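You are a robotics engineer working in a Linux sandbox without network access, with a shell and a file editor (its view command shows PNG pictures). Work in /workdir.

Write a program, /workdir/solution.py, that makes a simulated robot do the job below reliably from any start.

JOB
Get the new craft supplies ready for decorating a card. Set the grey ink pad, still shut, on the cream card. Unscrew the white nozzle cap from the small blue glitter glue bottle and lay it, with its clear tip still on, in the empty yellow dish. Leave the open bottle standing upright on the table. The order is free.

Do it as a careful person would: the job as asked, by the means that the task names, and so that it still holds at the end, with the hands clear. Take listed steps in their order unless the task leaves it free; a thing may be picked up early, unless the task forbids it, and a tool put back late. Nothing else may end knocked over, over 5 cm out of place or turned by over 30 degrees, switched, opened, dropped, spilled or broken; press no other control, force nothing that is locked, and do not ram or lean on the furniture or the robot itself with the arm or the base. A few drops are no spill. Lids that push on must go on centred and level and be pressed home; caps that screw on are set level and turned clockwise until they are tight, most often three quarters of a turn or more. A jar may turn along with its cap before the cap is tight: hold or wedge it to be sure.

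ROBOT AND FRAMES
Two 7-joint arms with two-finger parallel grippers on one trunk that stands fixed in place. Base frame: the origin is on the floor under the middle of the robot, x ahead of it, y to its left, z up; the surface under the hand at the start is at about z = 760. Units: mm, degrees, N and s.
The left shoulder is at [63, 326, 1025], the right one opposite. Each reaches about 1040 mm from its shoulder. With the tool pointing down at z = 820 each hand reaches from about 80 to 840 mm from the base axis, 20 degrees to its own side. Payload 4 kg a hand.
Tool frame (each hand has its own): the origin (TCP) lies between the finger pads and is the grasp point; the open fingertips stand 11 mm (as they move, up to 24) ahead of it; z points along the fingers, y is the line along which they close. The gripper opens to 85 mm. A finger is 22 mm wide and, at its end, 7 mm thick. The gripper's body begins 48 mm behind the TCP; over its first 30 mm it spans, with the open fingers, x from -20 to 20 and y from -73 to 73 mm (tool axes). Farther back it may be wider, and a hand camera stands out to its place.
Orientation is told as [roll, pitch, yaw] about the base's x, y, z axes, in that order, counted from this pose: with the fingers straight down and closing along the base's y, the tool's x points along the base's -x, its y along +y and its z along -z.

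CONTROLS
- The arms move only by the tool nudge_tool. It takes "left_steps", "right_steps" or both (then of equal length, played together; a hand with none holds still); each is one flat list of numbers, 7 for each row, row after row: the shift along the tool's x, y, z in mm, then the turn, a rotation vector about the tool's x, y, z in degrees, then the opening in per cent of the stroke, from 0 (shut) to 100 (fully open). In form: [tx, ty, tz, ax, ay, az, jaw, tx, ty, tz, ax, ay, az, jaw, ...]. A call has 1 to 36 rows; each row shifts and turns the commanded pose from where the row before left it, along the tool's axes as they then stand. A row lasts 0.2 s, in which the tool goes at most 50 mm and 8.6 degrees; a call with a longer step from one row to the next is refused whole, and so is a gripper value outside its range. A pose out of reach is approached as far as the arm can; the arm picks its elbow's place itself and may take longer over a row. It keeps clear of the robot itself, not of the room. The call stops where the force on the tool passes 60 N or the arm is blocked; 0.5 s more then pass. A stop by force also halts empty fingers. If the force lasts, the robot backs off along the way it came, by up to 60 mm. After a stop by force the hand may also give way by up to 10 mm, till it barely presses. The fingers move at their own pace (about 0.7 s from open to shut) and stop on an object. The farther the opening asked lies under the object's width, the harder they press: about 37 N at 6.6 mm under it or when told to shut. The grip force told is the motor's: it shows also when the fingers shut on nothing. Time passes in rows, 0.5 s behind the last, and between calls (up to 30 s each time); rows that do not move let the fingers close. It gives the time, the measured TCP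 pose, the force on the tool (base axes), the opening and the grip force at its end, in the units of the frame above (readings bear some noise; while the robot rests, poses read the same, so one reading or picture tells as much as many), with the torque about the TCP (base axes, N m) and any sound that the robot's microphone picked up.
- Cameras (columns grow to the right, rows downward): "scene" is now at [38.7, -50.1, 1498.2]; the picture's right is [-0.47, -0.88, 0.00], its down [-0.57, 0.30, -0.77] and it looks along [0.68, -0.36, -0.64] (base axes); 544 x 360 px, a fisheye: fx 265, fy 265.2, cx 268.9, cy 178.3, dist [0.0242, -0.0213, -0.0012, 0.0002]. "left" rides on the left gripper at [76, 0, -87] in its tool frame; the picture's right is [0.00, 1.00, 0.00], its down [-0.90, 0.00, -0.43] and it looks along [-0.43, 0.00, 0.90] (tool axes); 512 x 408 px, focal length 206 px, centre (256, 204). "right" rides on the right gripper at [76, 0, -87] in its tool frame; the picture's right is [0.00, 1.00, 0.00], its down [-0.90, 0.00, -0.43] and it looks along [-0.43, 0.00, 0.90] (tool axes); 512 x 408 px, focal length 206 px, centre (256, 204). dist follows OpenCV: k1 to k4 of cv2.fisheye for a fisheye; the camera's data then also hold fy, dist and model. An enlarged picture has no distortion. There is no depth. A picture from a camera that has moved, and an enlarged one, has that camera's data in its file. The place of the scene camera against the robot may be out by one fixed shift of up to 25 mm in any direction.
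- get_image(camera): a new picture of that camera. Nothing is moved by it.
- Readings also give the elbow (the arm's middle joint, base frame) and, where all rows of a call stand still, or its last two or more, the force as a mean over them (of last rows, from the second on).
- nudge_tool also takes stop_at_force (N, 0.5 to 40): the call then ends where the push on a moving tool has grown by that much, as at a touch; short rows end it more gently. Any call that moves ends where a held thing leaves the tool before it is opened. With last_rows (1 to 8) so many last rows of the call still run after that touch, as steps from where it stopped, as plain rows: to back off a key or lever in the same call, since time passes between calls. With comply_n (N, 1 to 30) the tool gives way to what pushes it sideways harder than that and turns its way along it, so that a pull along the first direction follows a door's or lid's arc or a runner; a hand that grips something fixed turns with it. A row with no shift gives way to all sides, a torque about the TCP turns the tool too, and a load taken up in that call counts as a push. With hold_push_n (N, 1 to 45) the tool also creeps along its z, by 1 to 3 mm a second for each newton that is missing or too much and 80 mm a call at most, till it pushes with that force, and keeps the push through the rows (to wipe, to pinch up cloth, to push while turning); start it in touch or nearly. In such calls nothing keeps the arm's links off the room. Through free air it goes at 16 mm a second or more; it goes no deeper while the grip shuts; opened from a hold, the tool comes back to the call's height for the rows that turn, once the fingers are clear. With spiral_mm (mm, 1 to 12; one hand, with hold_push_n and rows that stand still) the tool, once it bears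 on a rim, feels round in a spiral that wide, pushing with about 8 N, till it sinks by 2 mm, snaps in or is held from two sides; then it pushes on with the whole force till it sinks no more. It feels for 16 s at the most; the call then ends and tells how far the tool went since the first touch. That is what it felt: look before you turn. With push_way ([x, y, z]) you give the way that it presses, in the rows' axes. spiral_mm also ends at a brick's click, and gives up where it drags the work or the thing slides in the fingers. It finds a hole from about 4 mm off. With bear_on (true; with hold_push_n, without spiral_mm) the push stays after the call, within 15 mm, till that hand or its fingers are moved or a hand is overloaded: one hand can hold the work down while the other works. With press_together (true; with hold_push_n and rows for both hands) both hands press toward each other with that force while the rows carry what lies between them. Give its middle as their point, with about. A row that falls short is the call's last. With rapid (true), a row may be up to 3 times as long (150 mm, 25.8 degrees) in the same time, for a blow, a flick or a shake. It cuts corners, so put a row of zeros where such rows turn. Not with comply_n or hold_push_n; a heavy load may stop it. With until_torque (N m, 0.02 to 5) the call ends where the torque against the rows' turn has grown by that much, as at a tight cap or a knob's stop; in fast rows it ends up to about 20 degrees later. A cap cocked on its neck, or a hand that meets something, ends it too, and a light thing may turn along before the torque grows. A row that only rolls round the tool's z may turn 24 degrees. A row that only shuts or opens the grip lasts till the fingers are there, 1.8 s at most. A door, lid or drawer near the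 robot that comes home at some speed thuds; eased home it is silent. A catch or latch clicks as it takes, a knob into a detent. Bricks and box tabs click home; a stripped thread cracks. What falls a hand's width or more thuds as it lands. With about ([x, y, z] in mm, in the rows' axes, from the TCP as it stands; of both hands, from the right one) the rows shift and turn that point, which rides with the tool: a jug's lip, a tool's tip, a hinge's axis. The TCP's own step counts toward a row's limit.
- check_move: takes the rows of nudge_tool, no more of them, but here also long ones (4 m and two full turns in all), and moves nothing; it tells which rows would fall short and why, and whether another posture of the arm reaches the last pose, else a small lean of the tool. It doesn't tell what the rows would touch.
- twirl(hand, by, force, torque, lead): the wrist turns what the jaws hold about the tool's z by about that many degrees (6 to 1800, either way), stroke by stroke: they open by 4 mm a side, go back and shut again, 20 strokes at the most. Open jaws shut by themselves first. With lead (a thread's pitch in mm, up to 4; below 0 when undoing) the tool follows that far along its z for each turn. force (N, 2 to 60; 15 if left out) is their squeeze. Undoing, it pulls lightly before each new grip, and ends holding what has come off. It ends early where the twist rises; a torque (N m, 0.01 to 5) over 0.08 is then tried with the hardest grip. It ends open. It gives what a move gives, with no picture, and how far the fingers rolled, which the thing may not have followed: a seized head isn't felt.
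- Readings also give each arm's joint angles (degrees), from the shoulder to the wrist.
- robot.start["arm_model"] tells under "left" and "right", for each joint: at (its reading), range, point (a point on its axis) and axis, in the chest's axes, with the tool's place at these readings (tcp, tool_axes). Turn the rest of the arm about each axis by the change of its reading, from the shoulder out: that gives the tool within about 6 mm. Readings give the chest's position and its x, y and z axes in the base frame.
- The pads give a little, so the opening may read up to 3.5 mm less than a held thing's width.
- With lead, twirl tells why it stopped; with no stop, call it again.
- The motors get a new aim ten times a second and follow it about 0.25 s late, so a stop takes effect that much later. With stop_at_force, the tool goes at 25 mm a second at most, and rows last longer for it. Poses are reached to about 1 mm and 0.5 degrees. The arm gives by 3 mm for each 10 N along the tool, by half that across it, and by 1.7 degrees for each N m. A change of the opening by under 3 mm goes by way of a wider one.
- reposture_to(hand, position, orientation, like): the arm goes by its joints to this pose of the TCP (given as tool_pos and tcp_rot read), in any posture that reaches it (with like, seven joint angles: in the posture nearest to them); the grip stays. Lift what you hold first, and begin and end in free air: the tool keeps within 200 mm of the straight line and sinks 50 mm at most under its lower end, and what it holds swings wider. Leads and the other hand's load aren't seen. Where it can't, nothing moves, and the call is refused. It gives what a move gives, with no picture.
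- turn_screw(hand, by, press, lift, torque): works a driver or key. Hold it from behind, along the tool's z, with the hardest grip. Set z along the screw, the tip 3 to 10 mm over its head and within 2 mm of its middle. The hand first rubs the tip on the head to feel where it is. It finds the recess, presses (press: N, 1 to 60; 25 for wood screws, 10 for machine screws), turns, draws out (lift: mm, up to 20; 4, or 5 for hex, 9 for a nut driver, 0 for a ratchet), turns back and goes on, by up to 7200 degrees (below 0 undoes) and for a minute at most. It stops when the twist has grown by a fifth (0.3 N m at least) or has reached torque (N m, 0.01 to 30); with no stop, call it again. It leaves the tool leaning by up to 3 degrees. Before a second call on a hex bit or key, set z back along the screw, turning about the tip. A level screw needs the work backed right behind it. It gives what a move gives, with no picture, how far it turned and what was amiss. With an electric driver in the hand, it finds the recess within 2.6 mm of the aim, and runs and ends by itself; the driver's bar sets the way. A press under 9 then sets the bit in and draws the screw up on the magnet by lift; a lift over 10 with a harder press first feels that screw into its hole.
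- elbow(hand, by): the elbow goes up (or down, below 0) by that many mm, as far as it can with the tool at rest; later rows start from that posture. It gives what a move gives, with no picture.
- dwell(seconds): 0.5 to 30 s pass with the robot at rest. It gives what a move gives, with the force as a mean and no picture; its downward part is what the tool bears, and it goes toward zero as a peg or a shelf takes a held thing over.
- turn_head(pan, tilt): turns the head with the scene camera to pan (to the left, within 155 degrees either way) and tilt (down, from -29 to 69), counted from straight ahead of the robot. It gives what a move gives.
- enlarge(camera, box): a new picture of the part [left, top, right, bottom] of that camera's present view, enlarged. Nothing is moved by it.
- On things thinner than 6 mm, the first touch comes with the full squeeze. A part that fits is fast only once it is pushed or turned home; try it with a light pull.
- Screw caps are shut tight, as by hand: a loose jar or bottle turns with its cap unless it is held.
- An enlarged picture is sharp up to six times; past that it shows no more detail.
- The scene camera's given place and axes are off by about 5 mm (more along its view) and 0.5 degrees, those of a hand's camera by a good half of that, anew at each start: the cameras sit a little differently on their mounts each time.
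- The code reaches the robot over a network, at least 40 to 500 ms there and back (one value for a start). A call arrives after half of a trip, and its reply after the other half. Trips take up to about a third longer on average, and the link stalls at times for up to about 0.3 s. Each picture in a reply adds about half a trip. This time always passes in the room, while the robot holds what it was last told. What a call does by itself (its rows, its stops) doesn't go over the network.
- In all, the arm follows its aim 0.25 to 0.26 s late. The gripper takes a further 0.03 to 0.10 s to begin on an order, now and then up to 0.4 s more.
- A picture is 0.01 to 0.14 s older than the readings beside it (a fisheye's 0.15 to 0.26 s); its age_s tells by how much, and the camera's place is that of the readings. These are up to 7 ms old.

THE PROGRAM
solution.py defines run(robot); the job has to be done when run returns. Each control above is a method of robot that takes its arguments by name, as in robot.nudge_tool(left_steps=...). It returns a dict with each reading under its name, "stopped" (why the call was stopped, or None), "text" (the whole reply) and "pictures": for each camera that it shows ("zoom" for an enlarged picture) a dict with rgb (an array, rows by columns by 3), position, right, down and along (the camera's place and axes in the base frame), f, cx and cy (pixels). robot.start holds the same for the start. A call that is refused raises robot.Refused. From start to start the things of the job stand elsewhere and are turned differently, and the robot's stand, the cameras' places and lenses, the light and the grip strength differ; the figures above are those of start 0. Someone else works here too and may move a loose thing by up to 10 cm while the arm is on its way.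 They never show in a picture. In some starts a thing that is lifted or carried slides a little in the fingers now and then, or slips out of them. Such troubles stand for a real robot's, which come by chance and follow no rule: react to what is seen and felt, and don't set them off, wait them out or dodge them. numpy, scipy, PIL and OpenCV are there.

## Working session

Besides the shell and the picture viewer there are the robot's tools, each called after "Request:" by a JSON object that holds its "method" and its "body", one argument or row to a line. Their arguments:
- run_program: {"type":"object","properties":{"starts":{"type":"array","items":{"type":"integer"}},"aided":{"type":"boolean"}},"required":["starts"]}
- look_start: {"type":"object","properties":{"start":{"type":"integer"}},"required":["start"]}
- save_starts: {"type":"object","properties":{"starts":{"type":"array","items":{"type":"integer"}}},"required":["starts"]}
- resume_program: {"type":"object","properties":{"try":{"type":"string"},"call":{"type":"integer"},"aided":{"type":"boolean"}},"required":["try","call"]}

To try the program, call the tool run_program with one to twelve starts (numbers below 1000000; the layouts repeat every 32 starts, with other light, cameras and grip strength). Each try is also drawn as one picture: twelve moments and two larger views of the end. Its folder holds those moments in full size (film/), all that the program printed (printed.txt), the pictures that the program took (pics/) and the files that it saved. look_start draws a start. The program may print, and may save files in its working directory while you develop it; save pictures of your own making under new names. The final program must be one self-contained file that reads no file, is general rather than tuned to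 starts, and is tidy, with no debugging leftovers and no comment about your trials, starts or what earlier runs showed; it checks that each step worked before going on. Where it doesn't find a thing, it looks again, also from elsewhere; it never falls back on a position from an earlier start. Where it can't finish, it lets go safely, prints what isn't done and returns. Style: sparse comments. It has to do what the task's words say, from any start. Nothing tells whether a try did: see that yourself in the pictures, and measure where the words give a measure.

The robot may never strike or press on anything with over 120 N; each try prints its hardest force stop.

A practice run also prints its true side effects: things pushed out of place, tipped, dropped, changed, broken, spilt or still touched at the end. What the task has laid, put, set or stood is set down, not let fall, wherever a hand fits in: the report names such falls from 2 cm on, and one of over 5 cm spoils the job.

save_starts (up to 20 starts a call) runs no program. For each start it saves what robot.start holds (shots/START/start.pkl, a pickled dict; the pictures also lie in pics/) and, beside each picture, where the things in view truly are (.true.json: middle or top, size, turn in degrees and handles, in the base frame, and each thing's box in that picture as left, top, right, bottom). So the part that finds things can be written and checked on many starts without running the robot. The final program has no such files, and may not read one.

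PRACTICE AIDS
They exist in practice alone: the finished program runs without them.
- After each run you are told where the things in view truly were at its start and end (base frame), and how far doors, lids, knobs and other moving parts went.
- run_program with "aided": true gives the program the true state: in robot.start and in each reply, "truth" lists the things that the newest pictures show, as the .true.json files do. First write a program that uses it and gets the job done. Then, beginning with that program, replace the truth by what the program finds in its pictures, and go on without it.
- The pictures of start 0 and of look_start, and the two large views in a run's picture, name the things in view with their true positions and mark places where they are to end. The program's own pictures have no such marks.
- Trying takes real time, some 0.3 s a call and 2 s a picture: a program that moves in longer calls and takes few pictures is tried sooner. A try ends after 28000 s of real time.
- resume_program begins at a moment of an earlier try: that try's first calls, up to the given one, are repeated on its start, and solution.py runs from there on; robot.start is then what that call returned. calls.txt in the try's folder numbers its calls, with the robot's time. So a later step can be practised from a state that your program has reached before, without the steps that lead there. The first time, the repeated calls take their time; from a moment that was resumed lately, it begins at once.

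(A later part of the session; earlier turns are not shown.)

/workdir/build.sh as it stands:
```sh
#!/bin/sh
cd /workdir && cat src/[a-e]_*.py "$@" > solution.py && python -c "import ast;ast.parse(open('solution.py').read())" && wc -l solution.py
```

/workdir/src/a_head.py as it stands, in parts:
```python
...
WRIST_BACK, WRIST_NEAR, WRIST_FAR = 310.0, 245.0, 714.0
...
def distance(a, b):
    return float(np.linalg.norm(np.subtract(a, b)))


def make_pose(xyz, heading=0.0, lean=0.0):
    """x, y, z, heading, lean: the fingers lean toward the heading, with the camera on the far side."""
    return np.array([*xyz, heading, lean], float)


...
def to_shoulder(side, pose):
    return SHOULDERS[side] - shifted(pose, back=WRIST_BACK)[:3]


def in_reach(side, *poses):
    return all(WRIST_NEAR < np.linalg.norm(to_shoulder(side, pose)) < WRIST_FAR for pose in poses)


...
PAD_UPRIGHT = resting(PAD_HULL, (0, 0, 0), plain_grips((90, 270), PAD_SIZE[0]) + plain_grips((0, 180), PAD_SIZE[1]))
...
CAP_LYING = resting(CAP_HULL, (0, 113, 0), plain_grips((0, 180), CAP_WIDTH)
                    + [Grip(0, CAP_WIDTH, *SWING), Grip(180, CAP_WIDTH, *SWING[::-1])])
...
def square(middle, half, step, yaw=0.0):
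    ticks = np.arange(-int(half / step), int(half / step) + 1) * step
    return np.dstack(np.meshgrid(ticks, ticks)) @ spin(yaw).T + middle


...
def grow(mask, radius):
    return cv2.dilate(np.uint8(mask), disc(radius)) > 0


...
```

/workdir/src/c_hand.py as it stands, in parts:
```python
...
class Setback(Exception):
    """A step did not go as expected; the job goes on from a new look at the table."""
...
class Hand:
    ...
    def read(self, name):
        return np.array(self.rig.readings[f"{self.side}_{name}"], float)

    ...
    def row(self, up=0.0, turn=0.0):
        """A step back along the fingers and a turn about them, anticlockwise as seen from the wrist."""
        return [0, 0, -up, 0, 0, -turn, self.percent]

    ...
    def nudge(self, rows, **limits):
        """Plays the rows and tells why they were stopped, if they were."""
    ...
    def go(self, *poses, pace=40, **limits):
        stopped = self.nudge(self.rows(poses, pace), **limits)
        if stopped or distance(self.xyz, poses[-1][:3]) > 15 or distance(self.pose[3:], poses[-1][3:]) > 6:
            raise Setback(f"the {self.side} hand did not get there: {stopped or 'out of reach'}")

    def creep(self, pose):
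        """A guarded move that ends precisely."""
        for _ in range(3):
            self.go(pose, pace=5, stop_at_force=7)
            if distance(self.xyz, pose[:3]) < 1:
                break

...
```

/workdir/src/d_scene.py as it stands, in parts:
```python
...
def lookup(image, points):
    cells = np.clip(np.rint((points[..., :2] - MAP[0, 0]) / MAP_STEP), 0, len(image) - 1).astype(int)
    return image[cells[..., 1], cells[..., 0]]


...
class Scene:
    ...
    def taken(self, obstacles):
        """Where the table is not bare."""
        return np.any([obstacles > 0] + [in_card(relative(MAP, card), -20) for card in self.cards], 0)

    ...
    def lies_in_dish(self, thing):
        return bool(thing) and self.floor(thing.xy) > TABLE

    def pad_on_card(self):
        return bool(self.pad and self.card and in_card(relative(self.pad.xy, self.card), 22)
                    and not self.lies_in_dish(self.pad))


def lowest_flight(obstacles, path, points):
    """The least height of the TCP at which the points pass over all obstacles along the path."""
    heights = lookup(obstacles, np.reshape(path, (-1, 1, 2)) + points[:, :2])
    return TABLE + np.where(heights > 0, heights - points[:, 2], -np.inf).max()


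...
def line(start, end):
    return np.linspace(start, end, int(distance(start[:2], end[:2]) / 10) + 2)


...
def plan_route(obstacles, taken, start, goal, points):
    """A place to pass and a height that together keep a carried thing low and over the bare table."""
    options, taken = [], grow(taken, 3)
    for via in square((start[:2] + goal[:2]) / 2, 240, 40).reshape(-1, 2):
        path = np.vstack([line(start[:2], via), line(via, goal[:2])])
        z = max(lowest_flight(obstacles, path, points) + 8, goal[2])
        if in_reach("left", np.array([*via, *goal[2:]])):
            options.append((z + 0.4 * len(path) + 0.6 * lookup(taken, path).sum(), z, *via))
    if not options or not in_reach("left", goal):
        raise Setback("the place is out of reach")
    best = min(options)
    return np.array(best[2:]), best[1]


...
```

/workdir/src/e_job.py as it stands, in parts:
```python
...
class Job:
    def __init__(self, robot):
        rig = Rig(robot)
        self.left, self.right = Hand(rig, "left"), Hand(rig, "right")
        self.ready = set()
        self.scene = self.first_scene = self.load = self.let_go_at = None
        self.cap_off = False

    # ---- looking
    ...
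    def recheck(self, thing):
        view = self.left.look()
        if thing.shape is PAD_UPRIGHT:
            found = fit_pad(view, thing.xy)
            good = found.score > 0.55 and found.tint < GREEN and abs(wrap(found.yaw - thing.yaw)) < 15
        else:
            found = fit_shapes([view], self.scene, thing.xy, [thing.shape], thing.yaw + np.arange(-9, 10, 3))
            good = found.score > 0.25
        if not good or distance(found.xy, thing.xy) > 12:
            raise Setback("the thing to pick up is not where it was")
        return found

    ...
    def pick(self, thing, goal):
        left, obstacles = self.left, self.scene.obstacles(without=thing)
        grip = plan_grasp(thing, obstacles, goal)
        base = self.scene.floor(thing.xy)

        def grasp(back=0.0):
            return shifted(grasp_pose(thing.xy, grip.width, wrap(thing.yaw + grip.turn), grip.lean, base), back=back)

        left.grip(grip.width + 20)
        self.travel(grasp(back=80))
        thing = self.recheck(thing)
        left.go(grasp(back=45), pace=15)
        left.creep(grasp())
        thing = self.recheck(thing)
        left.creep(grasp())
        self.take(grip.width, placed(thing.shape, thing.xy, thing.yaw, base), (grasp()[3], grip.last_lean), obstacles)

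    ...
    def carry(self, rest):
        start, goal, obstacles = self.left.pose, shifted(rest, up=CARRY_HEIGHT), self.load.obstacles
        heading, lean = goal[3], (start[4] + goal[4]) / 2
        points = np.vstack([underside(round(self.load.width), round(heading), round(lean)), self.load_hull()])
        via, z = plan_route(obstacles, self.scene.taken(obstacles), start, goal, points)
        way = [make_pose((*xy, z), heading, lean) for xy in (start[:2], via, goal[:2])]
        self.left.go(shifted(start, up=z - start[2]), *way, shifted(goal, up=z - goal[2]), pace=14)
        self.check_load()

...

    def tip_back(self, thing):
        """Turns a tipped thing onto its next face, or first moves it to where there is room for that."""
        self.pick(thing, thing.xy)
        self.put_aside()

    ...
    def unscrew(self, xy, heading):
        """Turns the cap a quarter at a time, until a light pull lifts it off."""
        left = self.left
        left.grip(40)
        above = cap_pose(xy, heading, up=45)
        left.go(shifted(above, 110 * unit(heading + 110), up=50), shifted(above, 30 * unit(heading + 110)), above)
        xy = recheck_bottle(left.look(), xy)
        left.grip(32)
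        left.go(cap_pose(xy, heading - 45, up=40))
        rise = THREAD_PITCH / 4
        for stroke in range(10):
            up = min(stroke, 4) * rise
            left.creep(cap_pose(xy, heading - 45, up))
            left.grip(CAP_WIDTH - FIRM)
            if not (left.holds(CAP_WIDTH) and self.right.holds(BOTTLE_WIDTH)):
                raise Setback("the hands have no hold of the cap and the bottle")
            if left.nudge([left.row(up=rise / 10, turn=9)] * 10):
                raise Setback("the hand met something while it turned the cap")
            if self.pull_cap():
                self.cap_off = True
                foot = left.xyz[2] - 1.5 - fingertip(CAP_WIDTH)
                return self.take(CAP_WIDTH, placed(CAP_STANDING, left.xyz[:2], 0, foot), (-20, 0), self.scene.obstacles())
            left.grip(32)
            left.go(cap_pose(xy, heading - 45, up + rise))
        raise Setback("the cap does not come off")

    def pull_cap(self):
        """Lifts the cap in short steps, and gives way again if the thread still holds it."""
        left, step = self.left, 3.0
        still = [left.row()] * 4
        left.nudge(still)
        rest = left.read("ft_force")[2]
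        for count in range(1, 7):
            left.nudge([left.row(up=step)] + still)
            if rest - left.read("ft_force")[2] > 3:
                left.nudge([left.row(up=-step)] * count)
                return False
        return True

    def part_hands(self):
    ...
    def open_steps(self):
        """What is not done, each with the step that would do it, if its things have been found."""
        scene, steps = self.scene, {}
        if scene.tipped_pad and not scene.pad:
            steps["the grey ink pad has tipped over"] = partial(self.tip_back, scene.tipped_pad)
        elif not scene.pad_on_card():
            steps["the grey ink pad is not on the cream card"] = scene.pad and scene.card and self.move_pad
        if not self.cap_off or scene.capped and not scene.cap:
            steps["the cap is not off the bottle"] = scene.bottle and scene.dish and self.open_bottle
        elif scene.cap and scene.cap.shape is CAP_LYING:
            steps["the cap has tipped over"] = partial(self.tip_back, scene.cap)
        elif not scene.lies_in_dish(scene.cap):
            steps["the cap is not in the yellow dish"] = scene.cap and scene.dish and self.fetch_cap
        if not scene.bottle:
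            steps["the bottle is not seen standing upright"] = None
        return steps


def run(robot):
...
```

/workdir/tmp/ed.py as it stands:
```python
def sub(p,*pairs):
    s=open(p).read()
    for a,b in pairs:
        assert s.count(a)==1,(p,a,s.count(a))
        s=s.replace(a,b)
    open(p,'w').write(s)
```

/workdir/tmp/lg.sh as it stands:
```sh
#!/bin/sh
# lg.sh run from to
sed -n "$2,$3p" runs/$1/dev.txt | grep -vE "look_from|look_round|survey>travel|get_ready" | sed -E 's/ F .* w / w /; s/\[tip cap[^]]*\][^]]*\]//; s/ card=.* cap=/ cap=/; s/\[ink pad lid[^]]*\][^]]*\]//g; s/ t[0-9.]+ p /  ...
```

```bash
cd /workdir && python - <<'E'
exec(open('tmp/ed.py').read())
sub('src/d_scene.py',
('''    options, taken = [], grow(taken, 3)
    for via in square((start[:2] + goal[:2]) / 2, 240, 40).reshape(-1, 2):
        path = np.vstack([line(start[:2], via), line(via, goal[:2])])
        z = max(lowest_flight(obstacles, path, points) + 8, goal[2])
        if in_reach("left", np.array([*via, *goal[2:]])):
            options.append((z + 0.4 * len(path) + 0.6 * lookup(taken, path).sum(), z, *via))
    if not options or not in_reach("left", goal):
        raise Setback("the place is out of reach")
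    best = min(options)
''','''    options, taken = [], grow(taken, 3)
    shoulder = goal[:3] + to_shoulder("left", goal)
    for via in square((start[:2] + goal[:2]) / 2, 240, 40).reshape(-1, 2):
        path = np.vstack([line(start[:2], via), line(via, goal[:2])])
        z = max(lowest_flight(obstacles, path, points) + 8, goal[2])
        stretch = np.hypot(np.linalg.norm(path - shoulder[:2], axis=1), z - shoulder[2])
        beyond = (stretch < WRIST_NEAR + 10) | (stretch > WRIST_FAR)
        options.append((z + 0.4 * len(path) + 0.6 * lookup(taken, path).sum() + 50 * beyond.sum(), z, *via))
    best = min(options)
'''))
sub('src/e_job.py',
('''        via, z = plan_route(obstacles, self.scene.taken(obstacles), start, goal, points)
''','''        if not in_reach("left", goal):
            raise Setback("the place is out of reach")
        via, z = plan_route(obstacles, self.scene.taken(obstacles), start, make_pose(goal[:3], heading, lean), points)
'''),
('[thing.shape], thing.yaw + np.arange(-9, 10, 3))','[thing.shape], [thing.yaw])'),
('''        thing = self.recheck(thing)
        left.creep(grasp())
        self.take''','''        if thing.shape is PAD_UPRIGHT:
            thing = self.recheck(thing)
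            left.creep(grasp())
        self.take'''),
('''        self.cap_off = False
''','''        self.quarter_turns, self.cap_off = 0, False
'''),
('''        for stroke in range(10):
            up = min(stroke, 4) * rise
''','''        for _ in range(10):
            up = min(self.quarter_turns, 4) * rise
'''),
('''            if self.pull_cap():
''','''            self.quarter_turns += 1
            if self.quarter_turns >= 4 and self.pull_cap():
'''),
('''        left, step = self.left, 3.0
        still = [left.row()] * 4
        left.nudge(still)
        rest = left.read("ft_force")[2]
        for count in range(1, 7):
            left.nudge([left.row(up=step)] + still)
            if rest - left.read("ft_force")[2] > 3:
                left.nudge([left.row(up=-step)] * count)
                return False
        return True
''','''        left, start = self.left, self.left.pose
        for _ in range(4):
            left.nudge([left.row(up=5)] + [left.row()] * 4)
            if (self.right.read("ft_force")[2] - left.read("ft_force")[2]) / 2 > 2.5:
                left.go(start, pace=4)
                return False
        return True
'''),
('''        """Turns the cap a quarter at a time, until a light pull lifts it off."""''','''        """Turns the cap a quarter at a time, for a full turn and then until a light pull lifts it off."""'''),
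)
E
./build.sh tmp/dev.py tmp/exp2.py
```

```text
1291 solution.py
```

Request:
{"method": "run_program", "body": {
  "starts": [41,42,44,45],
  "aided": true
}}

```text
start 41: the program ran to its end; ended at 667 s after 345 calls; force stops 0; side effects: none; picture: runs/019_start41/film.png
truly, at the start (base frame, mm): ink pad middle [680.0, 33.0, 769.0], turned -108.0 degrees; card blank middle [523.0, 31.0, 760.0], turned 82.0 degrees; glitter glue bottle middle [739.0, 52.0, 787.0], turned -32.0 degrees; sorting dish top [350.0, 70.0, 764.0], turned -16.0 degrees; ink pad lid middle [430.0, -150.0, 777.0], turned -90.0 degrees; beaded stick pin middle [568.0, 257.0, 812.0], turned -90.0 degrees; beaded stick pin middle [567.0, 227.0, 812.0], turned -90.0 degrees; ink pad middle [430.0, -150.0, 769.0], turned -90.0 degrees; beaded stick pin middle [568.0, 197.0, 812.0], turned -90.0 degrees; tassel pack lid middle [572.0, -187.0, 769.0], turned to -0.0 degrees (shut 0.0, open 168.0); tassel chain middle [577.0, -166.0, 764.0], turned to 0.0 degrees (shut 0.0, open 75.0); tassel chain middle [575.0, -214.0, 764.0], turned to 0.0 degrees (shut 0.0, open 75.0); rubber stamp middle [545.0, 325.0, 774.0], turned -84.0 degrees; tassel pack middle [590.0, -186.0, 762.0], turned -93.0 degrees; bag clasp middle [549.0, -265.0, 761.0], turned -78.0 degrees; rubber stamp middle [549.0, 373.0, 774.0], turned -98.0 degrees
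truly, at the end (base frame, mm): card blank middle [523.0, 31.0, 760.0], turned 82.0 degrees; glitter glue bottle middle [699.0, 76.0, 787.0], turned -31.0 degrees; sorting dish top [350.0, 70.0, 764.0], turned -16.0 degrees; tip cap middle [347.0, 73.0, 784.0], turned -131.0 degrees; nozzle cap middle [347.0, 73.0, 775.0], turned -131.0 degrees; sorting dish middle [350.0, 70.0, 770.0], turned -16.0 degrees; ink pad lid middle [430.0, -150.0, 777.0], turned -90.0 degrees; ink pad middle [430.0, -150.0, 769.0], turned -90.0 degrees; charm stand middle [558.0, -370.0, 826.0], turned -90.0 degrees; bag clasp middle [614.0, -272.0, 761.0], turned -115.0 degrees; tassel pack lid middle [572.0, -187.0, 769.0], turned to -0.0 degrees (shut 0.0, open 168.0); stick pin stand middle [552.0, 212.0, 780.0], turned -90.0 degrees; tassel pack middle [590.0, -186.0, 762.0], turned -93.0 degrees; UV resin bottle middle [565.0, -560.0, 801.0], turned -90.0 degrees; plastic shopping bag middle [899.0, -323.0, 769.0]; rubber stamp middle [545.0, 325.0, 774.0], turned -84.0 degrees
truly, parts that move: tassel pack lid turns from 0 (shut) to 168 (open) degrees: -0 at the start, -0 to -0 on the way, -0 at the end; tassel chain turns from 0 (shut) to 75 (open) degrees: 0 at the start, 0 to 0 on the way, 0 at the end; tassel chain turns from 0 (shut) to 75 (open) degrees: 0 at the start, 0 to 0 on the way, 0 at the end; tassel chain turns from 0 (shut) to 75 (open) degrees: 0 at the start, 0 to 0 on the way, 0 at the end; tassel chain turns from 0 (shut) to 75 (open) degrees: 0 at the start, 0 to 0 on the way, 0 at the end; clasp swivel turns from 0 (shut) to 360 (open) degrees: 0 at the start, 0 to 0 on the way, 0 at the end; tassel chain turns from 0 (shut) to 75 (open) degrees: 0 at the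 start, 0 to 0 on the way, 0 at the end; tassel chain turns from 0 (shut) to 75 (open) degrees: 0 at the start, 0 to 0 on the way, 0 at the end
Setback: the fingers, 39 mm apart, have no hold of the thing.
variant 2
Done.

start 42: the program ran to its end; ended at 728 s after 299 calls; force stops 0; side effects: none; picture: runs/019_start42/film.png
truly, at the start (base frame, mm): ink pad middle [630.0, 33.0, 769.0], turned -108.0 degrees; card blank middle [508.0, 12.0, 760.0], turned -92.0 degrees; glitter glue bottle middle [689.0, 52.0, 787.0], turned -32.0 degrees; sorting dish top [299.0, 181.0, 764.0], turned 23.0 degrees; tassel pack lid middle [522.0, -187.0, 769.0], turned to -0.0 degrees (shut 0.0, open 168.0); beaded stick pin middle [518.0, 197.0, 812.0], turned -90.0 degrees; beaded stick pin middle [518.0, 227.0, 812.0], turned -90.0 degrees; tassel chain middle [508.0, -195.0, 764.0], turned to 0.0 degrees (shut 0.0, open 75.0); tassel chain middle [506.0, -213.0, 764.0], turned to 0.0 degrees (shut 0.0, open 75.0); tassel chain middle [523.0, -205.0, 764.0], turned to 0.0 degrees (shut 0.0, open 75.0); tassel chain middle [527.0, -196.0, 764.0], turned to 0.0 degrees (shut 0.0, open 75.0); tassel chain middle [505.0, -176.0, 764.0], turned to 0.0 degrees (shut 0.0, open 75.0); tassel chain middle [526.0, -186.0, 764.0], turned to 0.0 degrees (shut 0.0, open 75.0); tassel chain middle [503.0, -222.0, 764.0], turned to 0.0 degrees (shut 0.0, open 75.0); tassel chain middle [525.0, -214.0, 764.0], turned to 0.0 degrees (shut 0.0, open 75.0); tassel chain middle [524.0, -177.0, 764.0], turned to 0.0 degrees (shut 0.0, open 75.0)
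truly, at the end (base frame, mm): card blank middle [508.0, 12.0, 760.0], turned -92.0 degrees; glitter glue bottle middle [690.0, 53.0, 787.0], turned -31.0 degrees; sorting dish top [299.0, 181.0, 764.0], turned 23.0 degrees; tip cap middle [297.0, 181.0, 784.0], turned 33.0 degrees; nozzle cap middle [297.0, 181.0, 775.0], turned 33.0 degrees; sorting dish middle [299.0, 181.0, 770.0], turned 23.0 degrees; charm stand middle [508.0, -370.0, 826.0], turned -90.0 degrees; stick pin stand middle [502.0, 212.0, 780.0], turned -90.0 degrees; ink pad lid middle [510.0, 10.0, 778.0], turned -171.0 degrees; resin bottle cap middle [515.0, -560.0, 833.0], turned -90.0 degrees; ink pad lid middle [380.0, -150.0, 777.0], turned -90.0 degrees; tassel pack middle [540.0, -186.0, 762.0], turned -93.0 degrees; tassel pack lid middle [522.0, -187.0, 769.0], turned to -0.0 degrees (shut 0.0, open 168.0); plastic shopping bag middle [849.0, -323.0, 769.0]; UV resin bottle middle [515.0, -560.0, 801.0], turned -90.0 degrees; tassel chain middle [529.0, -148.0, 764.0], turned to 0.0 degrees (shut 0.0, open 75.0)
truly, parts that move: tassel pack lid turns from 0 (shut) to 168 (open) degrees: -0 at the start, -0 to -0 on the way, -0 at the end; tassel chain turns from 0 (shut) to 75 (open) degrees: 0 at the start, 0 to 0 on the way, 0 at the end; tassel chain turns from 0 (shut) to 75 (open) degrees: 0 at the start, 0 to 0 on the way, 0 at the end; tassel chain turns from 0 (shut) to 75 (open) degrees: 0 at the start, 0 to 0 on the way, 0 at the end; tassel chain turns from 0 (shut) to 75 (open) degrees: 0 at the start, 0 to 0 on the way, 0 at the end; tassel chain turns from 0 (shut) to 75 (open) degrees: 0 at the start, 0 to 0 on the way, 0 at the end; tassel chain turns from 0 (shut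) to 75 (open) degrees: 0 at the start, 0 to 0 on the way, 0 at the end; tassel chain turns from 0 (shut) to 75 (open) degrees: 0 at the start, 0 to 0 on the way, 0 at the end
variant 0
Done.

start 44: the program ran to its end; ended at 597 s after 314 calls; force stops 0; side effects: glitter glue/cap tipped; picture: runs/019_start44/film.png
truly, at the start (base frame, mm): ink pad middle [630.0, 83.0, 769.0], turned -108.0 degrees; card blank middle [482.0, 24.0, 760.0], turned 162.0 degrees; glitter glue bottle middle [689.0, 102.0, 787.0], turned -32.0 degrees; sorting dish top [306.0, 78.0, 764.0], turned 172.0 degrees; beaded stick pin middle [518.0, 307.0, 812.0], turned -90.0 degrees; beaded stick pin middle [518.0, 277.0, 812.0], turned -90.0 degrees; beaded stick pin middle [518.0, 247.0, 812.0], turned -90.0 degrees; rubber stamp middle [495.0, 375.0, 774.0], turned -84.0 degrees; stick pin stand middle [502.0, 262.0, 780.0], turned -90.0 degrees; ink pad lid middle [380.0, -100.0, 777.0], turned -90.0 degrees; rubber stamp middle [499.0, 423.0, 774.0], turned -98.0 degrees; ink pad middle [380.0, -100.0, 769.0], turned -90.0 degrees; tassel chain middle [503.0, -172.0, 764.0], turned to 0.0 degrees (shut 0.0, open 75.0); tassel pack lid middle [522.0, -137.0, 769.0], turned to -0.0 degrees (shut 0.0, open 168.0); tassel chain middle [505.0, -126.0, 764.0], turned to 0.0 degrees (shut 0.0, open 75.0); flower charm middle [587.0, 302.0, 766.0], turned -61.0 degrees
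truly, at the end (base frame, mm): ink pad middle [468.0, 37.0, 770.0], turned -143.0 degrees; card blank middle [482.0, 24.0, 760.0], turned 162.0 degrees; glitter glue bottle middle [689.0, 103.0, 787.0], turned -32.0 degrees; sorting dish top [306.0, 78.0, 764.0], turned 172.0 degrees; nozzle cap middle [469.0, -6.0, 770.0], turned -170.0 degrees; ink pad lid middle [380.0, -100.0, 777.0], turned -90.0 degrees; tassel chain middle [511.0, -97.0, 764.0], turned to 0.0 degrees (shut 0.0, open 75.0); tassel chain middle [507.0, -106.0, 764.0], turned to 0.0 degrees (shut 0.0, open 75.0); ink pad middle [380.0, -100.0, 769.0], turned -90.0 degrees; tassel chain middle [509.0, -115.0, 764.0], turned to 0.0 degrees (shut 0.0, open 75.0); tassel chain middle [505.0, -126.0, 764.0], turned to 0.0 degrees (shut 0.0, open 75.0); tassel chain middle [529.0, -98.0, 764.0], turned to 0.0 degrees (shut 0.0, open 75.0); tassel chain middle [526.0, -107.0, 764.0], turned to 0.0 degrees (shut 0.0, open 75.0); tassel chain middle [507.0, -135.0, 764.0], turned to 0.0 degrees (shut 0.0, open 75.0); ink pad lid middle [468.0, 37.0, 778.0], turned -143.0 degrees; tassel chain middle [527.0, -116.0, 764.0], turned to 0.0 degrees (shut 0.0, open 75.0)
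truly, parts that move: tassel chain turns from 0 (shut) to 75 (open) degrees: 0 at the start, 0 to 0 on the way, 0 at the end; tassel pack lid turns from 0 (shut) to 168 (open) degrees: -0 at the start, -0 to -0 on the way, -0 at the end; tassel chain turns from 0 (shut) to 75 (open) degrees: 0 at the start, 0 to 0 on the way, 0 at the end; tassel chain turns from 0 (shut) to 75 (open) degrees: 0 at the start, 0 to 0 on the way, 0 at the end; tassel chain turns from 0 (shut) to 75 (open) degrees: 0 at the start, 0 to 0 on the way, 0 at the end; tassel chain turns from 0 (shut) to 75 (open) degrees: 0 at the start, 0 to 0 on the way, 0 at the end; tassel chain turns from 0 (shut) to 75 (open) degrees: 0 at the start, 0 to 0 on the way, 0 at the end; tassel chain turns from 0 (shut) to 75 (open) degrees: 0 at the start, 0 to 0 on the way, 0 at the end
Setback: the fingers, 39 mm apart, have no hold of the thing.
variant 2
Setback: the left hand did not get there: stopped in row 8 (left hand): the force on the tool changed by as much as was asked; the commanded pose now lies on the row's line, as far along as the tool got.
Setback: the left hand did not get there: stopped in row 8 (left hand): the force on the tool changed by as much as was asked; the commanded pose now lies on the row's line, as far along as the tool got.
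Setback: the left hand did not get there: stopped in row 8 (left hand): the force on the tool changed by as much as was asked; the commanded pose now lies on the row's line, as far along as the tool got.
Setback: the left hand did not get there: stopped in row 7 (left hand): the force on the tool changed by as much as was asked; the commanded pose now lies on the row's line, as far along as the tool got.
Setback: the left hand did not get there: stopped in row 8 (left hand): the force on the tool changed by as much as was asked; the commanded pose now lies on the row's line, as far along as the tool got.
Setback: the left hand did not get there: stopped in row 8 (left hand): the force on the tool changed by as much as was asked; the commanded pose now lies on the row's line, as far along as the tool got.
Not done: the cap has tipped over.

start 45: the program ran to its end; ended at 788 s after 355 calls; force stops 0; side effects: none; picture: runs/019_start45/film.png
truly, at the start (base frame, mm): ink pad middle [730.0, 83.0, 769.0], turned -108.0 degrees; card blank middle [569.0, 36.0, 760.0], turned -27.0 degrees; glitter glue bottle middle [789.0, 102.0, 787.0], turned -32.0 degrees; sorting dish top [426.0, 58.0, 764.0], turned 18.0 degrees; ink pad lid middle [480.0, -100.0, 777.0], turned -90.0 degrees; ink pad middle [480.0, -100.0, 769.0], turned -90.0 degrees; tassel chain middle [605.0, -154.0, 764.0], turned to 0.0 degrees (shut 0.0, open 75.0); tassel pack lid middle [622.0, -137.0, 769.0], turned to -0.0 degrees (shut 0.0, open 168.0); tassel chain middle [626.0, -136.0, 764.0], turned to 0.0 degrees (shut 0.0, open 75.0); tassel chain middle [627.0, -146.0, 764.0], turned to 0.0 degrees (shut 0.0, open 75.0); tassel chain middle [621.0, -173.0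, 764.0], turned to 0.0 degrees (shut 0.0, open 75.0); tassel chain middle [627.0, -116.0, 764.0], turned to 0.0 degrees (shut 0.0, open 75.0); tassel chain middle [626.0, -107.0, 764.0], turned to 0.0 degrees (shut 0.0, open 75.0); tassel chain middle [629.0, -98.0, 764.0], turned to 0.0 degrees (shut 0.0, open 75.0); bag clasp middle [599.0, -215.0, 761.0], turned -78.0 degrees; tassel pack middle [640.0, -136.0, 762.0], turned -93.0 degrees
truly, at the end (base frame, mm): ink pad middle [567.0, 36.0, 770.0], turned -105.0 degrees; card blank middle [569.0, 36.0, 760.0], turned -27.0 degrees; glitter glue bottle middle [730.0, 124.0, 787.0], turned -31.0 degrees; sorting dish top [426.0, 58.0, 764.0], turned 18.0 degrees; tip cap middle [422.0, 61.0, 784.0], turned -92.0 degrees; nozzle cap middle [422.0, 61.0, 775.0], turned -92.0 degrees; sorting dish middle [426.0, 58.0, 770.0], turned 18.0 degrees; ink pad lid middle [480.0, -100.0, 777.0], turned -90.0 degrees; ink pad middle [480.0, -100.0, 769.0], turned -90.0 degrees; ink pad lid middle [567.0, 36.0, 778.0], turned -105.0 degrees; charm stand middle [608.0, -320.0, 826.0], turned -90.0 degrees; tassel pack lid middle [622.0, -137.0, 769.0], turned to -0.0 degrees (shut 0.0, open 168.0); UV resin bottle middle [615.0, -510.0, 801.0], turned -90.0 degrees; tassel pack middle [640.0, -136.0, 762.0], turned -93.0 degrees; bag clasp middle [664.0, -222.0, 761.0], turned -115.0 degrees; stick pin stand middle [602.0, 262.0, 780.0], turned -90.0 degrees
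truly, parts that move: tassel chain turns from 0 (shut) to 75 (open) degrees: 0 at the start, 0 to 0 on the way, 0 at the end; tassel pack lid turns from 0 (shut) to 168 (open) degrees: -0 at the start, -0 to -0 on the way, -0 at the end; tassel chain turns from 0 (shut) to 75 (open) degrees: 0 at the start, 0 to 0 on the way, 0 at the end; tassel chain turns from 0 (shut) to 75 (open) degrees: 0 at the start, 0 to 0 on the way, 0 at the end; tassel chain turns from 0 (shut) to 75 (open) degrees: 0 at the start, 0 to 0 on the way, 0 at the end; tassel chain turns from 0 (shut) to 75 (open) degrees: 0 at the start, 0 to 0 on the way, 0 at the end; tassel chain turns from 0 (shut) to 75 (open) degrees: 0 at the start, 0 to 0 on the way, 0 at the end; tassel chain turns from 0 (shut) to 75 (open) degrees: 0 at the start, 0 to 0 on the way, 0 at the end
variant 2
Done.
```

```bash
cd /workdir; for r in 019_start41 019_start44 018_start43; do n=$(grep -n "left the tool" runs/$r/dev.txt | head -1 | cut -d: -f1); sed -n "$((n-1)),$((n))p" runs/$r/dev.txt | sed -E 's/ J \[[^]]*\]//' | cut -c1-330; done; n=$(grep -n "SETBACK.*changed by" runs/019_start44/dev.txt | head -1 | cut -d: -f1); tmp/lg.sh 019_start44 $((n-12)) $((n+1)) 200;  sed -n "$((n-1))p" runs/019_start44/dev.txt; grep SCENE runs/019_start44/dev.txt | tail -1
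```

```text
118 tip_back>pick>take>grip l t236.2 p 442.4,142.8,786.1 r -0.2,-28.0,99.8 F 0.4,-0.8,0.6 T 0.01 w 41.9 g 9.4
119 tip_back>put_aside>carry l t238.6 p 442.7,143.3,807.9 r -0.2,-4.1,99.9 F -0.2,-0.5,-0.6 T -0.01 w 39.2 g 0.1 STOP in row 8 (left hand): the held thing left the tool; the commanded p [ink pad [442, 158, 775] y-176.0 t90]
23 pick>take>grip l t53.0 p 628.3,85.1,785.3 r -0.1,11.6,162.3 F 0.2,-0.6,0.1 T 0.02 w 42.1 g 11.7
24 put_aside>carry l t60.3 p 432.1,164.3,840.5 r -0.5,40.8,99.5 F 0.6,1.0,-0.1 T -0.02 w 39.2 g 0.0 STOP in row 32 (left hand): the held thing left the tool; the commanded  [ink pad [487, 101, 769] y-143.0 t1] [ink pad lid [487, 101, 778] y-143.0 t1] [sorting dish [306, 78, 770] y172.0 t0]
24 pick>take>grip l t59.0 p 627.8,85.1,786.2 r 0.4,12.2,162.5 F -0.1,-0.5,-0.1 T -0.01 w 42.2 g 14.6
25 put_aside>carry l t64.9 p 498.7,98.3,817.7 r 0.0,48.2,124.8 F -1.7,-1.0,0.0 T 0.03 w 39.2 g 0.0 STOP in row 23 (left hand): the held thing left the tool; the commanded  [ink pad [532, 85, 775] y-128.0 t90] [ink pad lid [525, 90, 775] y-128.0 t90]
FIT 3 near 468,-12 -> 472,-6 130 0 [4]
FIT 3 near 472,-6 -> 472,-6 120 0.62 [4]
SCENE pad=('482,25.0', 217, 3.49, -0.023) cap=('472,-6.0', 120, 0.62, 0.0) tipped_pad=None capped=False views=5
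145 tip_back>pick>grip l 449,-72,860 r -0,0,169 w 38 g 0 J [24, 52, -45, 76, 38, 67, -62]
146 tip_back>pick>travel l 460,9,866 r 0,12,120 w 38 g 0 J [0, 47, -60, 99, 50, 50, -18]
147 tip_back>pick>recheck>look l
FIT 1 near 472,-6 -> 472,-7 120 0.59 [4]
148 tip_back>pick l 466,4,831 r -0,12,120 w 38 g 0 J [3, 50, -55, 100, 54, 46, -20]
149 tip_back>pick>creep l 469,-1,807 r -0,12,120 w 38 g 0 J [5, 52, -52, 100, 56, 43, -22] STOP in row 8 (left hand): the force on the tool changed by as much as w
SETBACK the left hand did not get there: stopped in row 8 (left hand): the force on the tool changed by as much as was asked; the commanded pose now lies on the row's line, as far along as the tool go
150 stand_back>feel l 467,2,821 r 0,12,120 w 38 g 0 J [4, 51, -54, 100, 54, 45, -20]
149 tip_back>pick>creep l t285.5 p 469.7,-1.5,807.8 r -0.3,12.3,120.1 F 0.9,0.5,2.1 T 0.04 w 38.4 g 0.2 J [5, 52, -52, 100, 56, 43, -22] STOP in row 8 (left hand): the force on the tool changed by as much as w
SCENE pad=('469.0,37.0', 217, 4.22, -0.022) card=('484.0,24.0', 162, 3.66, -0.0) dish=('310.0,77.0', 0, 2.34, 0.062) bottle=('691.2,102.3', 0, 1.88, 0.0) cap=('471.0,-6.0', 120, 0.76, 0.0) tipped_pad=None capped=False views=5
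```

View /workdir/runs/019_start44/film.png

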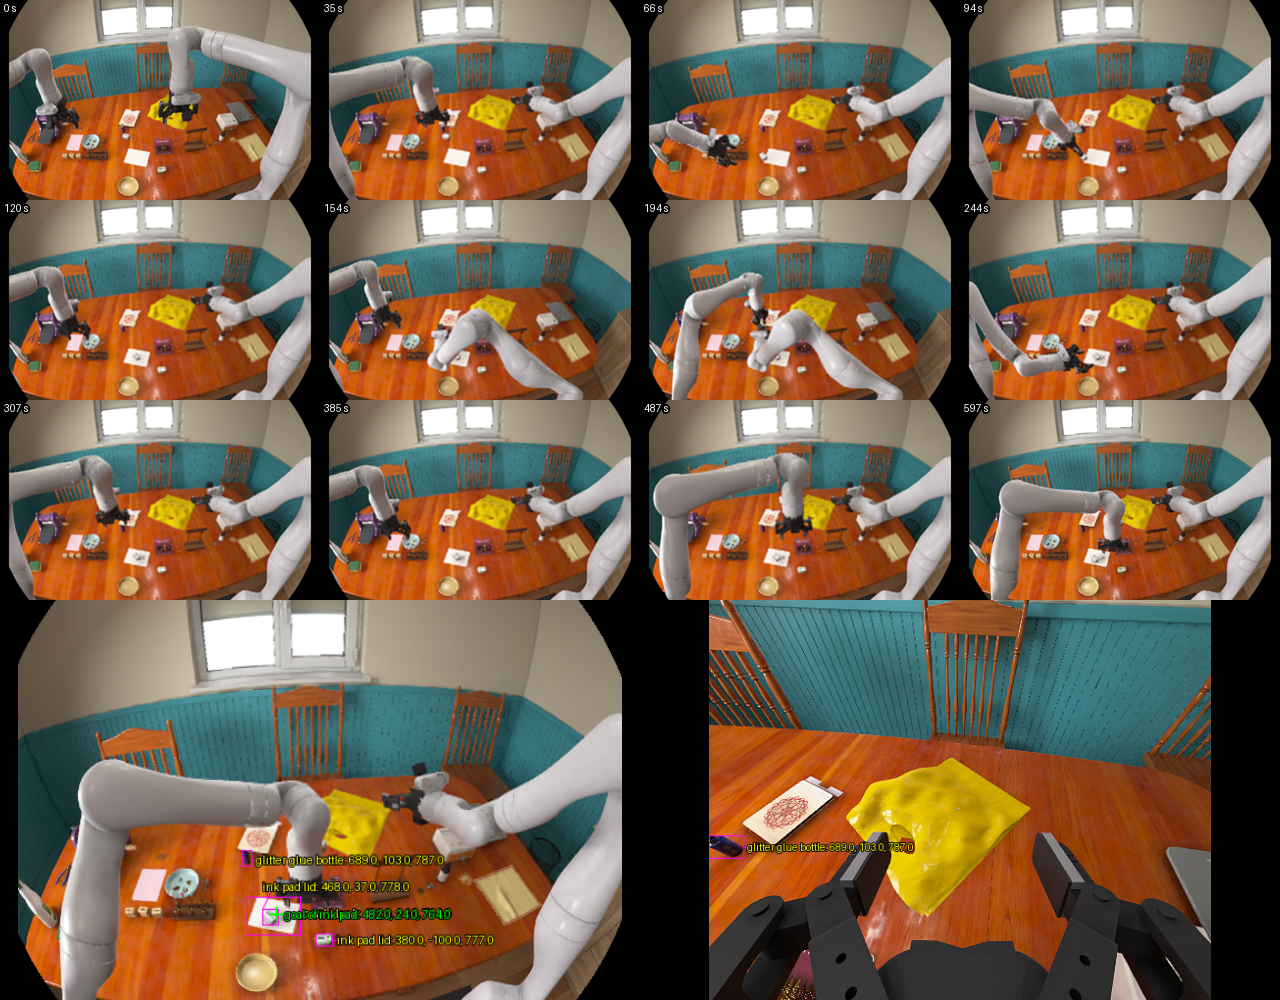

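```bash
cd /workdir && python - <<'E'
exec(open('tmp/ed.py').read())
s=open('src/e_job.py').read()
a=s.index('        scene, steps = self.scene, {}\n');b=s.index('        if not scene.bottle:\n            steps["the bottle is not seen')
s=s[:a]+'''        scene, steps = self.scene, {}
        cap, pad = scene.cap, scene.pad
        shut = not self.cap_off or scene.capped and not cap
        if cap and pad and distance(cap.xy, pad.xy) < 55 and not scene.lies_in_dish(cap):
            steps["the cap lies against the ink pad"] = partial(self.shift, pad)
        if cap and cap.shape is CAP_LYING:
            steps["the cap has tipped over"] = partial(self.shift, cap)
        elif not shut and not scene.lies_in_dish(cap):
            steps["the cap is not in the yellow dish"] = cap and scene.dish and self.fetch_cap
        if scene.tipped_pad and not pad:
            steps["the grey ink pad has tipped over"] = partial(self.shift, scene.tipped_pad)
        elif not scene.pad_on_card():
            steps["the grey ink pad is not on the cream card"] = pad and scene.card and self.move_pad
        if shut:
            steps["the cap is not off the bottle"] = scene.bottle and scene.dish and self.open_bottle
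'''+s[b:]
open('src/e_job.py','w').write(s)
sub('src/e_job.py',('''    def tip_back(self, thing):
        """Turns a tipped thing onto its next face, or first moves it to where there is room for that."""''','''    def shift(self, thing):
        """Moves a thing to a free spot; a tipped one is turned onto its next face, if there is room for that."""'''))
E
./build.sh tmp/dev.py; rm -rf tmp/src_v2; cp -r src tmp/src_v2
```

```text
1268 solution.py
```

Request:
{"method": "run_program", "body": {
  "starts": [32,34,35,36,37,39,46,47,48,49,50,51],
  "aided": true
}}

```text
start 32: the program ran to its end; ended at 229 s after 128 calls; force stops 0; side effects: none; picture: runs/020_start32/film.png
truly, at the start (base frame, mm): ink pad middle [680.0, 33.0, 769.0], turned -108.0 degrees; card blank middle [659.0, -60.0, 760.0], turned -93.0 degrees; glitter glue bottle middle [739.0, 52.0, 787.0], turned -32.0 degrees; sorting dish top [476.0, -32.0, 764.0], turned 132.0 degrees; ink pad lid middle [430.0, -150.0, 777.0], turned -90.0 degrees; beaded stick pin middle [568.0, 197.0, 812.0], turned -90.0 degrees; tassel pack lid middle [572.0, -187.0, 769.0], turned to -0.0 degrees (shut 0.0, open 168.0); tassel chain middle [577.0, -166.0, 764.0], turned to 0.0 degrees (shut 0.0, open 75.0); beaded stick pin middle [568.0, 227.0, 812.0], turned -90.0 degrees; tassel chain middle [575.0, -214.0, 764.0], turned to 0.0 degrees (shut 0.0, open 75.0); tassel chain middle [571.0, -223.0, 764.0], turned to 0.0 degrees (shut 0.0, open 75.0); ink pad middle [430.0, -150.0, 769.0], turned -90.0 degrees; tassel pack middle [590.0, -186.0, 762.0], turned -93.0 degrees; bag clasp middle [549.0, -265.0, 761.0], turned -78.0 degrees; beaded stick pin middle [568.0, 257.0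, 812.0], turned -90.0 degrees; bag clasp middle [614.0, -272.0, 761.0], turned -115.0 degrees
truly, at the end (base frame, mm): ink pad middle [660.0, -60.0, 770.0], turned -108.0 degrees; card blank middle [659.0, -60.0, 760.0], turned -93.0 degrees; glitter glue bottle middle [700.0, 55.0, 787.0], turned -32.0 degrees; sorting dish top [476.0, -32.0, 764.0], turned 132.0 degrees; tip cap middle [478.0, -32.0, 784.0], turned -95.0 degrees; ink pad lid middle [430.0, -150.0, 777.0], turned -90.0 degrees; nozzle cap middle [478.0, -32.0, 775.0], turned -95.0 degrees; ink pad middle [430.0, -150.0, 769.0], turned -90.0 degrees; sorting dish middle [476.0, -32.0, 770.0], turned 132.0 degrees; tassel chain middle [561.0, -147.0, 764.0], turned to 0.0 degrees (shut 0.0, open 75.0); tassel chain middle [557.0, -156.0, 764.0], turned to 0.0 degrees (shut 0.0, open 75.0); tassel chain middle [559.0, -165.0, 764.0], turned to 0.0 degrees (shut 0.0, open 75.0); tassel chain middle [555.0, -176.0, 764.0], turned to 0.0 degrees (shut 0.0, open 75.0); tassel chain middle [579.0, -148.0, 764.0], turned to 0.0 degrees (shut 0.0, open 75.0); tassel chain middle [576.0, -157.0, 764.0], turned to 0.0 degrees (shut 0.0, open 75.0); tassel chain middle [557.0, -185.0, 764.0], turned to 0.0 degrees (shut 0.0, open 75.0)
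truly, parts that move: tassel pack lid turns from 0 (shut) to 168 (open) degrees: -0 at the start, -0 to -0 on the way, -0 at the end; tassel chain turns from 0 (shut) to 75 (open) degrees: 0 at the start, 0 to 0 on the way, 0 at the end; tassel chain turns from 0 (shut) to 75 (open) degrees: 0 at the start, 0 to 0 on the way, 0 at the end; tassel chain turns from 0 (shut) to 75 (open) degrees: 0 at the start, 0 to 0 on the way, 0 at the end; clasp swivel turns from 0 (shut) to 360 (open) degrees: 0 at the start, 0 to 0 on the way, 0 at the end; tassel chain turns from 0 (shut) to 75 (open) degrees: 0 at the start, 0 to 0 on the way, 0 at the end; tassel chain turns from 0 (shut) to 75 (open) degrees: 0 at the start, 0 to 0 on the way, 0 at the end; tassel chain turns from 0 (shut) to 75 (open) degrees: 0 at the start, 0 to 0 on the way, 0 at the end
Done.

start 34: the program ran to its end; ended at 238 s after 115 calls; force stops 0; side effects: none; picture: runs/020_start34/film.png
truly, at the start (base frame, mm): ink pad middle [630.0, 33.0, 769.0], turned -108.0 degrees; card blank middle [430.0, -47.0, 760.0], turned 177.0 degrees; glitter glue bottle middle [689.0, 52.0, 787.0], turned -32.0 degrees; sorting dish top [322.0, -27.0, 764.0], turned 2.0 degrees; beaded stick pin middle [518.0, 197.0, 812.0], turned -90.0 degrees; beaded stick pin middle [518.0, 227.0, 812.0], turned -90.0 degrees; tassel chain middle [503.0, -222.0, 764.0], turned to 0.0 degrees (shut 0.0, open 75.0); tassel chain middle [521.0, -223.0, 764.0], turned to 0.0 degrees (shut 0.0, open 75.0); tassel pack lid middle [522.0, -187.0, 769.0], turned to -0.0 degrees (shut 0.0, open 168.0); tassel chain middle [525.0, -214.0, 764.0], turned to 0.0 degrees (shut 0.0, open 75.0);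 bag clasp middle [499.0, -265.0, 761.0], turned -78.0 degrees; beaded stick pin middle [518.0, 257.0, 812.0], turned -90.0 degrees; tassel chain middle [527.0, -196.0, 764.0], turned to 0.0 degrees (shut 0.0, open 75.0); tassel chain middle [526.0, -186.0, 764.0], turned to 0.0 degrees (shut 0.0, open 75.0); tassel chain middle [524.0, -177.0, 764.0], turned to 0.0 degrees (shut 0.0, open 75.0); charm stand middle [508.0, -370.0, 826.0], turned -90.0 degrees
truly, at the end (base frame, mm): ink pad middle [433.0, -49.0, 770.0], turned -108.0 degrees; card blank middle [430.0, -47.0, 760.0], turned 177.0 degrees; glitter glue bottle middle [689.0, 53.0, 787.0], turned -31.0 degrees; sorting dish top [322.0, -27.0, 764.0], turned 2.0 degrees; tip cap middle [325.0, -30.0, 784.0], turned -91.0 degrees; nozzle cap middle [325.0, -30.0, 775.0], turned -91.0 degrees; sorting dish middle [322.0, -27.0, 770.0], turned 2.0 degrees; ink pad lid middle [380.0, -150.0, 777.0], turned -90.0 degrees; ink pad middle [380.0, -150.0, 769.0], turned -90.0 degrees; ink pad lid middle [433.0, -49.0, 778.0], turned -108.0 degrees; tassel chain middle [529.0, -148.0, 764.0], turned to 0.0 degrees (shut 0.0, open 75.0); tassel pack lid middle [522.0, -187.0, 769.0], turned to -0.0 degrees (shut 0.0, open 168.0); charm stand middle [508.0, -370.0, 826.0], turned -90.0 degrees; tassel pack middle [540.0, -186.0, 762.0], turned -93.0 degrees; plastic shopping bag middle [849.0, -323.0, 769.0]; UV resin bottle middle [515.0, -560.0, 801.0], turned -90.0 degrees
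truly, parts that move: tassel chain turns from 0 (shut) to 75 (open) degrees: 0 at the start, 0 to 0 on the way, 0 at the end; tassel chain turns from 0 (shut) to 75 (open) degrees: 0 at the start, 0 to 0 on the way, 0 at the end; tassel pack lid turns from 0 (shut) to 168 (open) degrees: -0 at the start, -0 to -0 on the way, -0 at the end; tassel chain turns from 0 (shut) to 75 (open) degrees: 0 at the start, 0 to 0 on the way, 0 at the end; tassel chain turns from 0 (shut) to 75 (open) degrees: 0 at the start, 0 to 0 on the way, 0 at the end; tassel chain turns from 0 (shut) to 75 (open) degrees: 0 at the start, 0 to 0 on the way, 0 at the end; tassel chain turns from 0 (shut) to 75 (open) degrees: 0 at the start, 0 to 0 on the way, 0 at the end; tassel chain turns from 0 (shut) to 75 (open) degrees: 0 at the start, 0 to 0 on the way, 0 at the end
Done.

start 35: the program ran to its end; ended at 235 s after 116 calls; force stops 0; side effects: none; picture: runs/020_start35/film.png
truly, at the start (base frame, mm): ink pad middle [630.0, 33.0, 769.0], turned -108.0 degrees; card blank middle [441.0, -9.0, 760.0], turned 11.0 degrees; glitter glue bottle middle [689.0, 52.0, 787.0], turned -32.0 degrees; sorting dish top [357.0, 301.0, 764.0], turned 21.0 degrees; beaded stick pin middle [518.0, 257.0, 812.0], turned -90.0 degrees; beaded stick pin middle [518.0, 227.0, 812.0], turned -90.0 degrees; beaded stick pin middle [518.0, 197.0, 812.0], turned -90.0 degrees; tassel chain middle [529.0, -148.0, 764.0], turned to 0.0 degrees (shut 0.0, open 75.0); tassel chain middle [511.0, -147.0, 764.0], turned to 0.0 degrees (shut 0.0, open 75.0); tassel chain middle [526.0, -157.0, 764.0], turned to 0.0 degrees (shut 0.0, open 75.0); tassel pack lid middle [522.0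, -187.0, 769.0], turned to -0.0 degrees (shut 0.0, open 168.0); tassel chain middle [507.0, -156.0, 764.0], turned to 0.0 degrees (shut 0.0, open 75.0); tassel chain middle [527.0, -166.0, 764.0], turned to 0.0 degrees (shut 0.0, open 75.0); tassel chain middle [509.0, -165.0, 764.0], turned to 0.0 degrees (shut 0.0, open 75.0); tassel chain middle [524.0, -177.0, 764.0], turned to 0.0 degrees (shut 0.0, open 75.0); tassel chain middle [505.0, -176.0, 764.0], turned to 0.0 degrees (shut 0.0, open 75.0)
truly, at the end (base frame, mm): card blank middle [441.0, -9.0, 760.0], turned 11.0 degrees; glitter glue bottle middle [689.0, 53.0, 787.0], turned -31.0 degrees; sorting dish top [357.0, 301.0, 764.0], turned 21.0 degrees; tip cap middle [358.0, 300.0, 784.0], turned -95.0 degrees; nozzle cap middle [358.0, 300.0, 775.0], turned -95.0 degrees; sorting dish middle [357.0, 301.0, 770.0], turned 21.0 degrees; stick pin stand middle [502.0, 212.0, 780.0], turned -90.0 degrees; rubber stamp middle [495.0, 325.0, 774.0], turned -84.0 degrees; rubber stamp middle [499.0, 373.0, 774.0], turned -98.0 degrees; charm stand middle [508.0, -370.0, 826.0], turned -90.0 degrees; ink pad lid middle [442.0, -10.0, 778.0], turned -108.0 degrees; charm dish middle [605.0, 262.0, 770.0], turned -90.0 degrees; resin bottle cap middle [515.0, -560.0, 833.0], turned -90.0 degrees; tassel pack middle [540.0, -186.0, 762.0], turned -93.0 degrees; tassel pack lid middle [522.0, -187.0, 769.0], turned to -0.0 degrees (shut 0.0, open 168.0); plastic shopping bag middle [849.0, -323.0, 769.0]
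truly, parts that move: tassel chain turns from 0 (shut) to 75 (open) degrees: 0 at the start, 0 to 0 on the way, 0 at the end; tassel chain turns from 0 (shut) to 75 (open) degrees: 0 at the start, 0 to 0 on the way, 0 at the end; tassel chain turns from 0 (shut) to 75 (open) degrees: 0 at the start, 0 to 0 on the way, 0 at the end; tassel pack lid turns from 0 (shut) to 168 (open) degrees: -0 at the start, -0 to -0 on the way, -0 at the end; tassel chain turns from 0 (shut) to 75 (open) degrees: 0 at the start, 0 to 0 on the way, 0 at the end; tassel chain turns from 0 (shut) to 75 (open) degrees: 0 at the start, 0 to 0 on the way, 0 at the end; tassel chain turns from 0 (shut) to 75 (open) degrees: 0 at the start, 0 to 0 on the way, 0 at the end; tassel chain turns from 0 (shut) to 75 (open) degrees: 0 at the start, 0 to 0 on the way, 0 at the end
Done.

start 36: the program ran to its end; ended at 256 s after 136 calls; force stops 0; side effects: none; picture: runs/020_start36/film.png
truly, at the start (base frame, mm): ink pad middle [680.0, -17.0, 769.0], turned -108.0 degrees; card blank middle [426.0, -17.0, 760.0], turned 35.0 degrees; glitter glue bottle middle [739.0, 2.0, 787.0], turned -32.0 degrees; sorting dish top [399.0, 190.0, 764.0], turned -94.0 degrees; beaded stick pin middle [568.0, 207.0, 812.0], turned -90.0 degrees; beaded stick pin middle [568.0, 177.0, 812.0], turned -90.0 degrees; beaded stick pin middle [568.0, 147.0, 812.0], turned -90.0 degrees; rubber stamp middle [545.0, 275.0, 774.0], turned -84.0 degrees; ink pad lid middle [430.0, -200.0, 777.0], turned -90.0 degrees; rubber stamp middle [549.0, 323.0, 774.0], turned -98.0 degrees; tassel chain middle [557.0, -206.0, 764.0], turned to 0.0 degrees (shut 0.0, open 75.0); tassel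 pack lid middle [572.0, -237.0, 769.0], turned to -0.0 degrees (shut 0.0, open 168.0); tassel chain middle [561.0, -197.0, 764.0], turned to 0.0 degrees (shut 0.0, open 75.0); rubber stamp middle [545.0, 371.0, 774.0], turned -87.0 degrees; tassel chain middle [555.0, -254.0, 764.0], turned to 0.0 degrees (shut 0.0, open 75.0); sorting dish middle [399.0, 190.0, 770.0], turned -94.0 degrees
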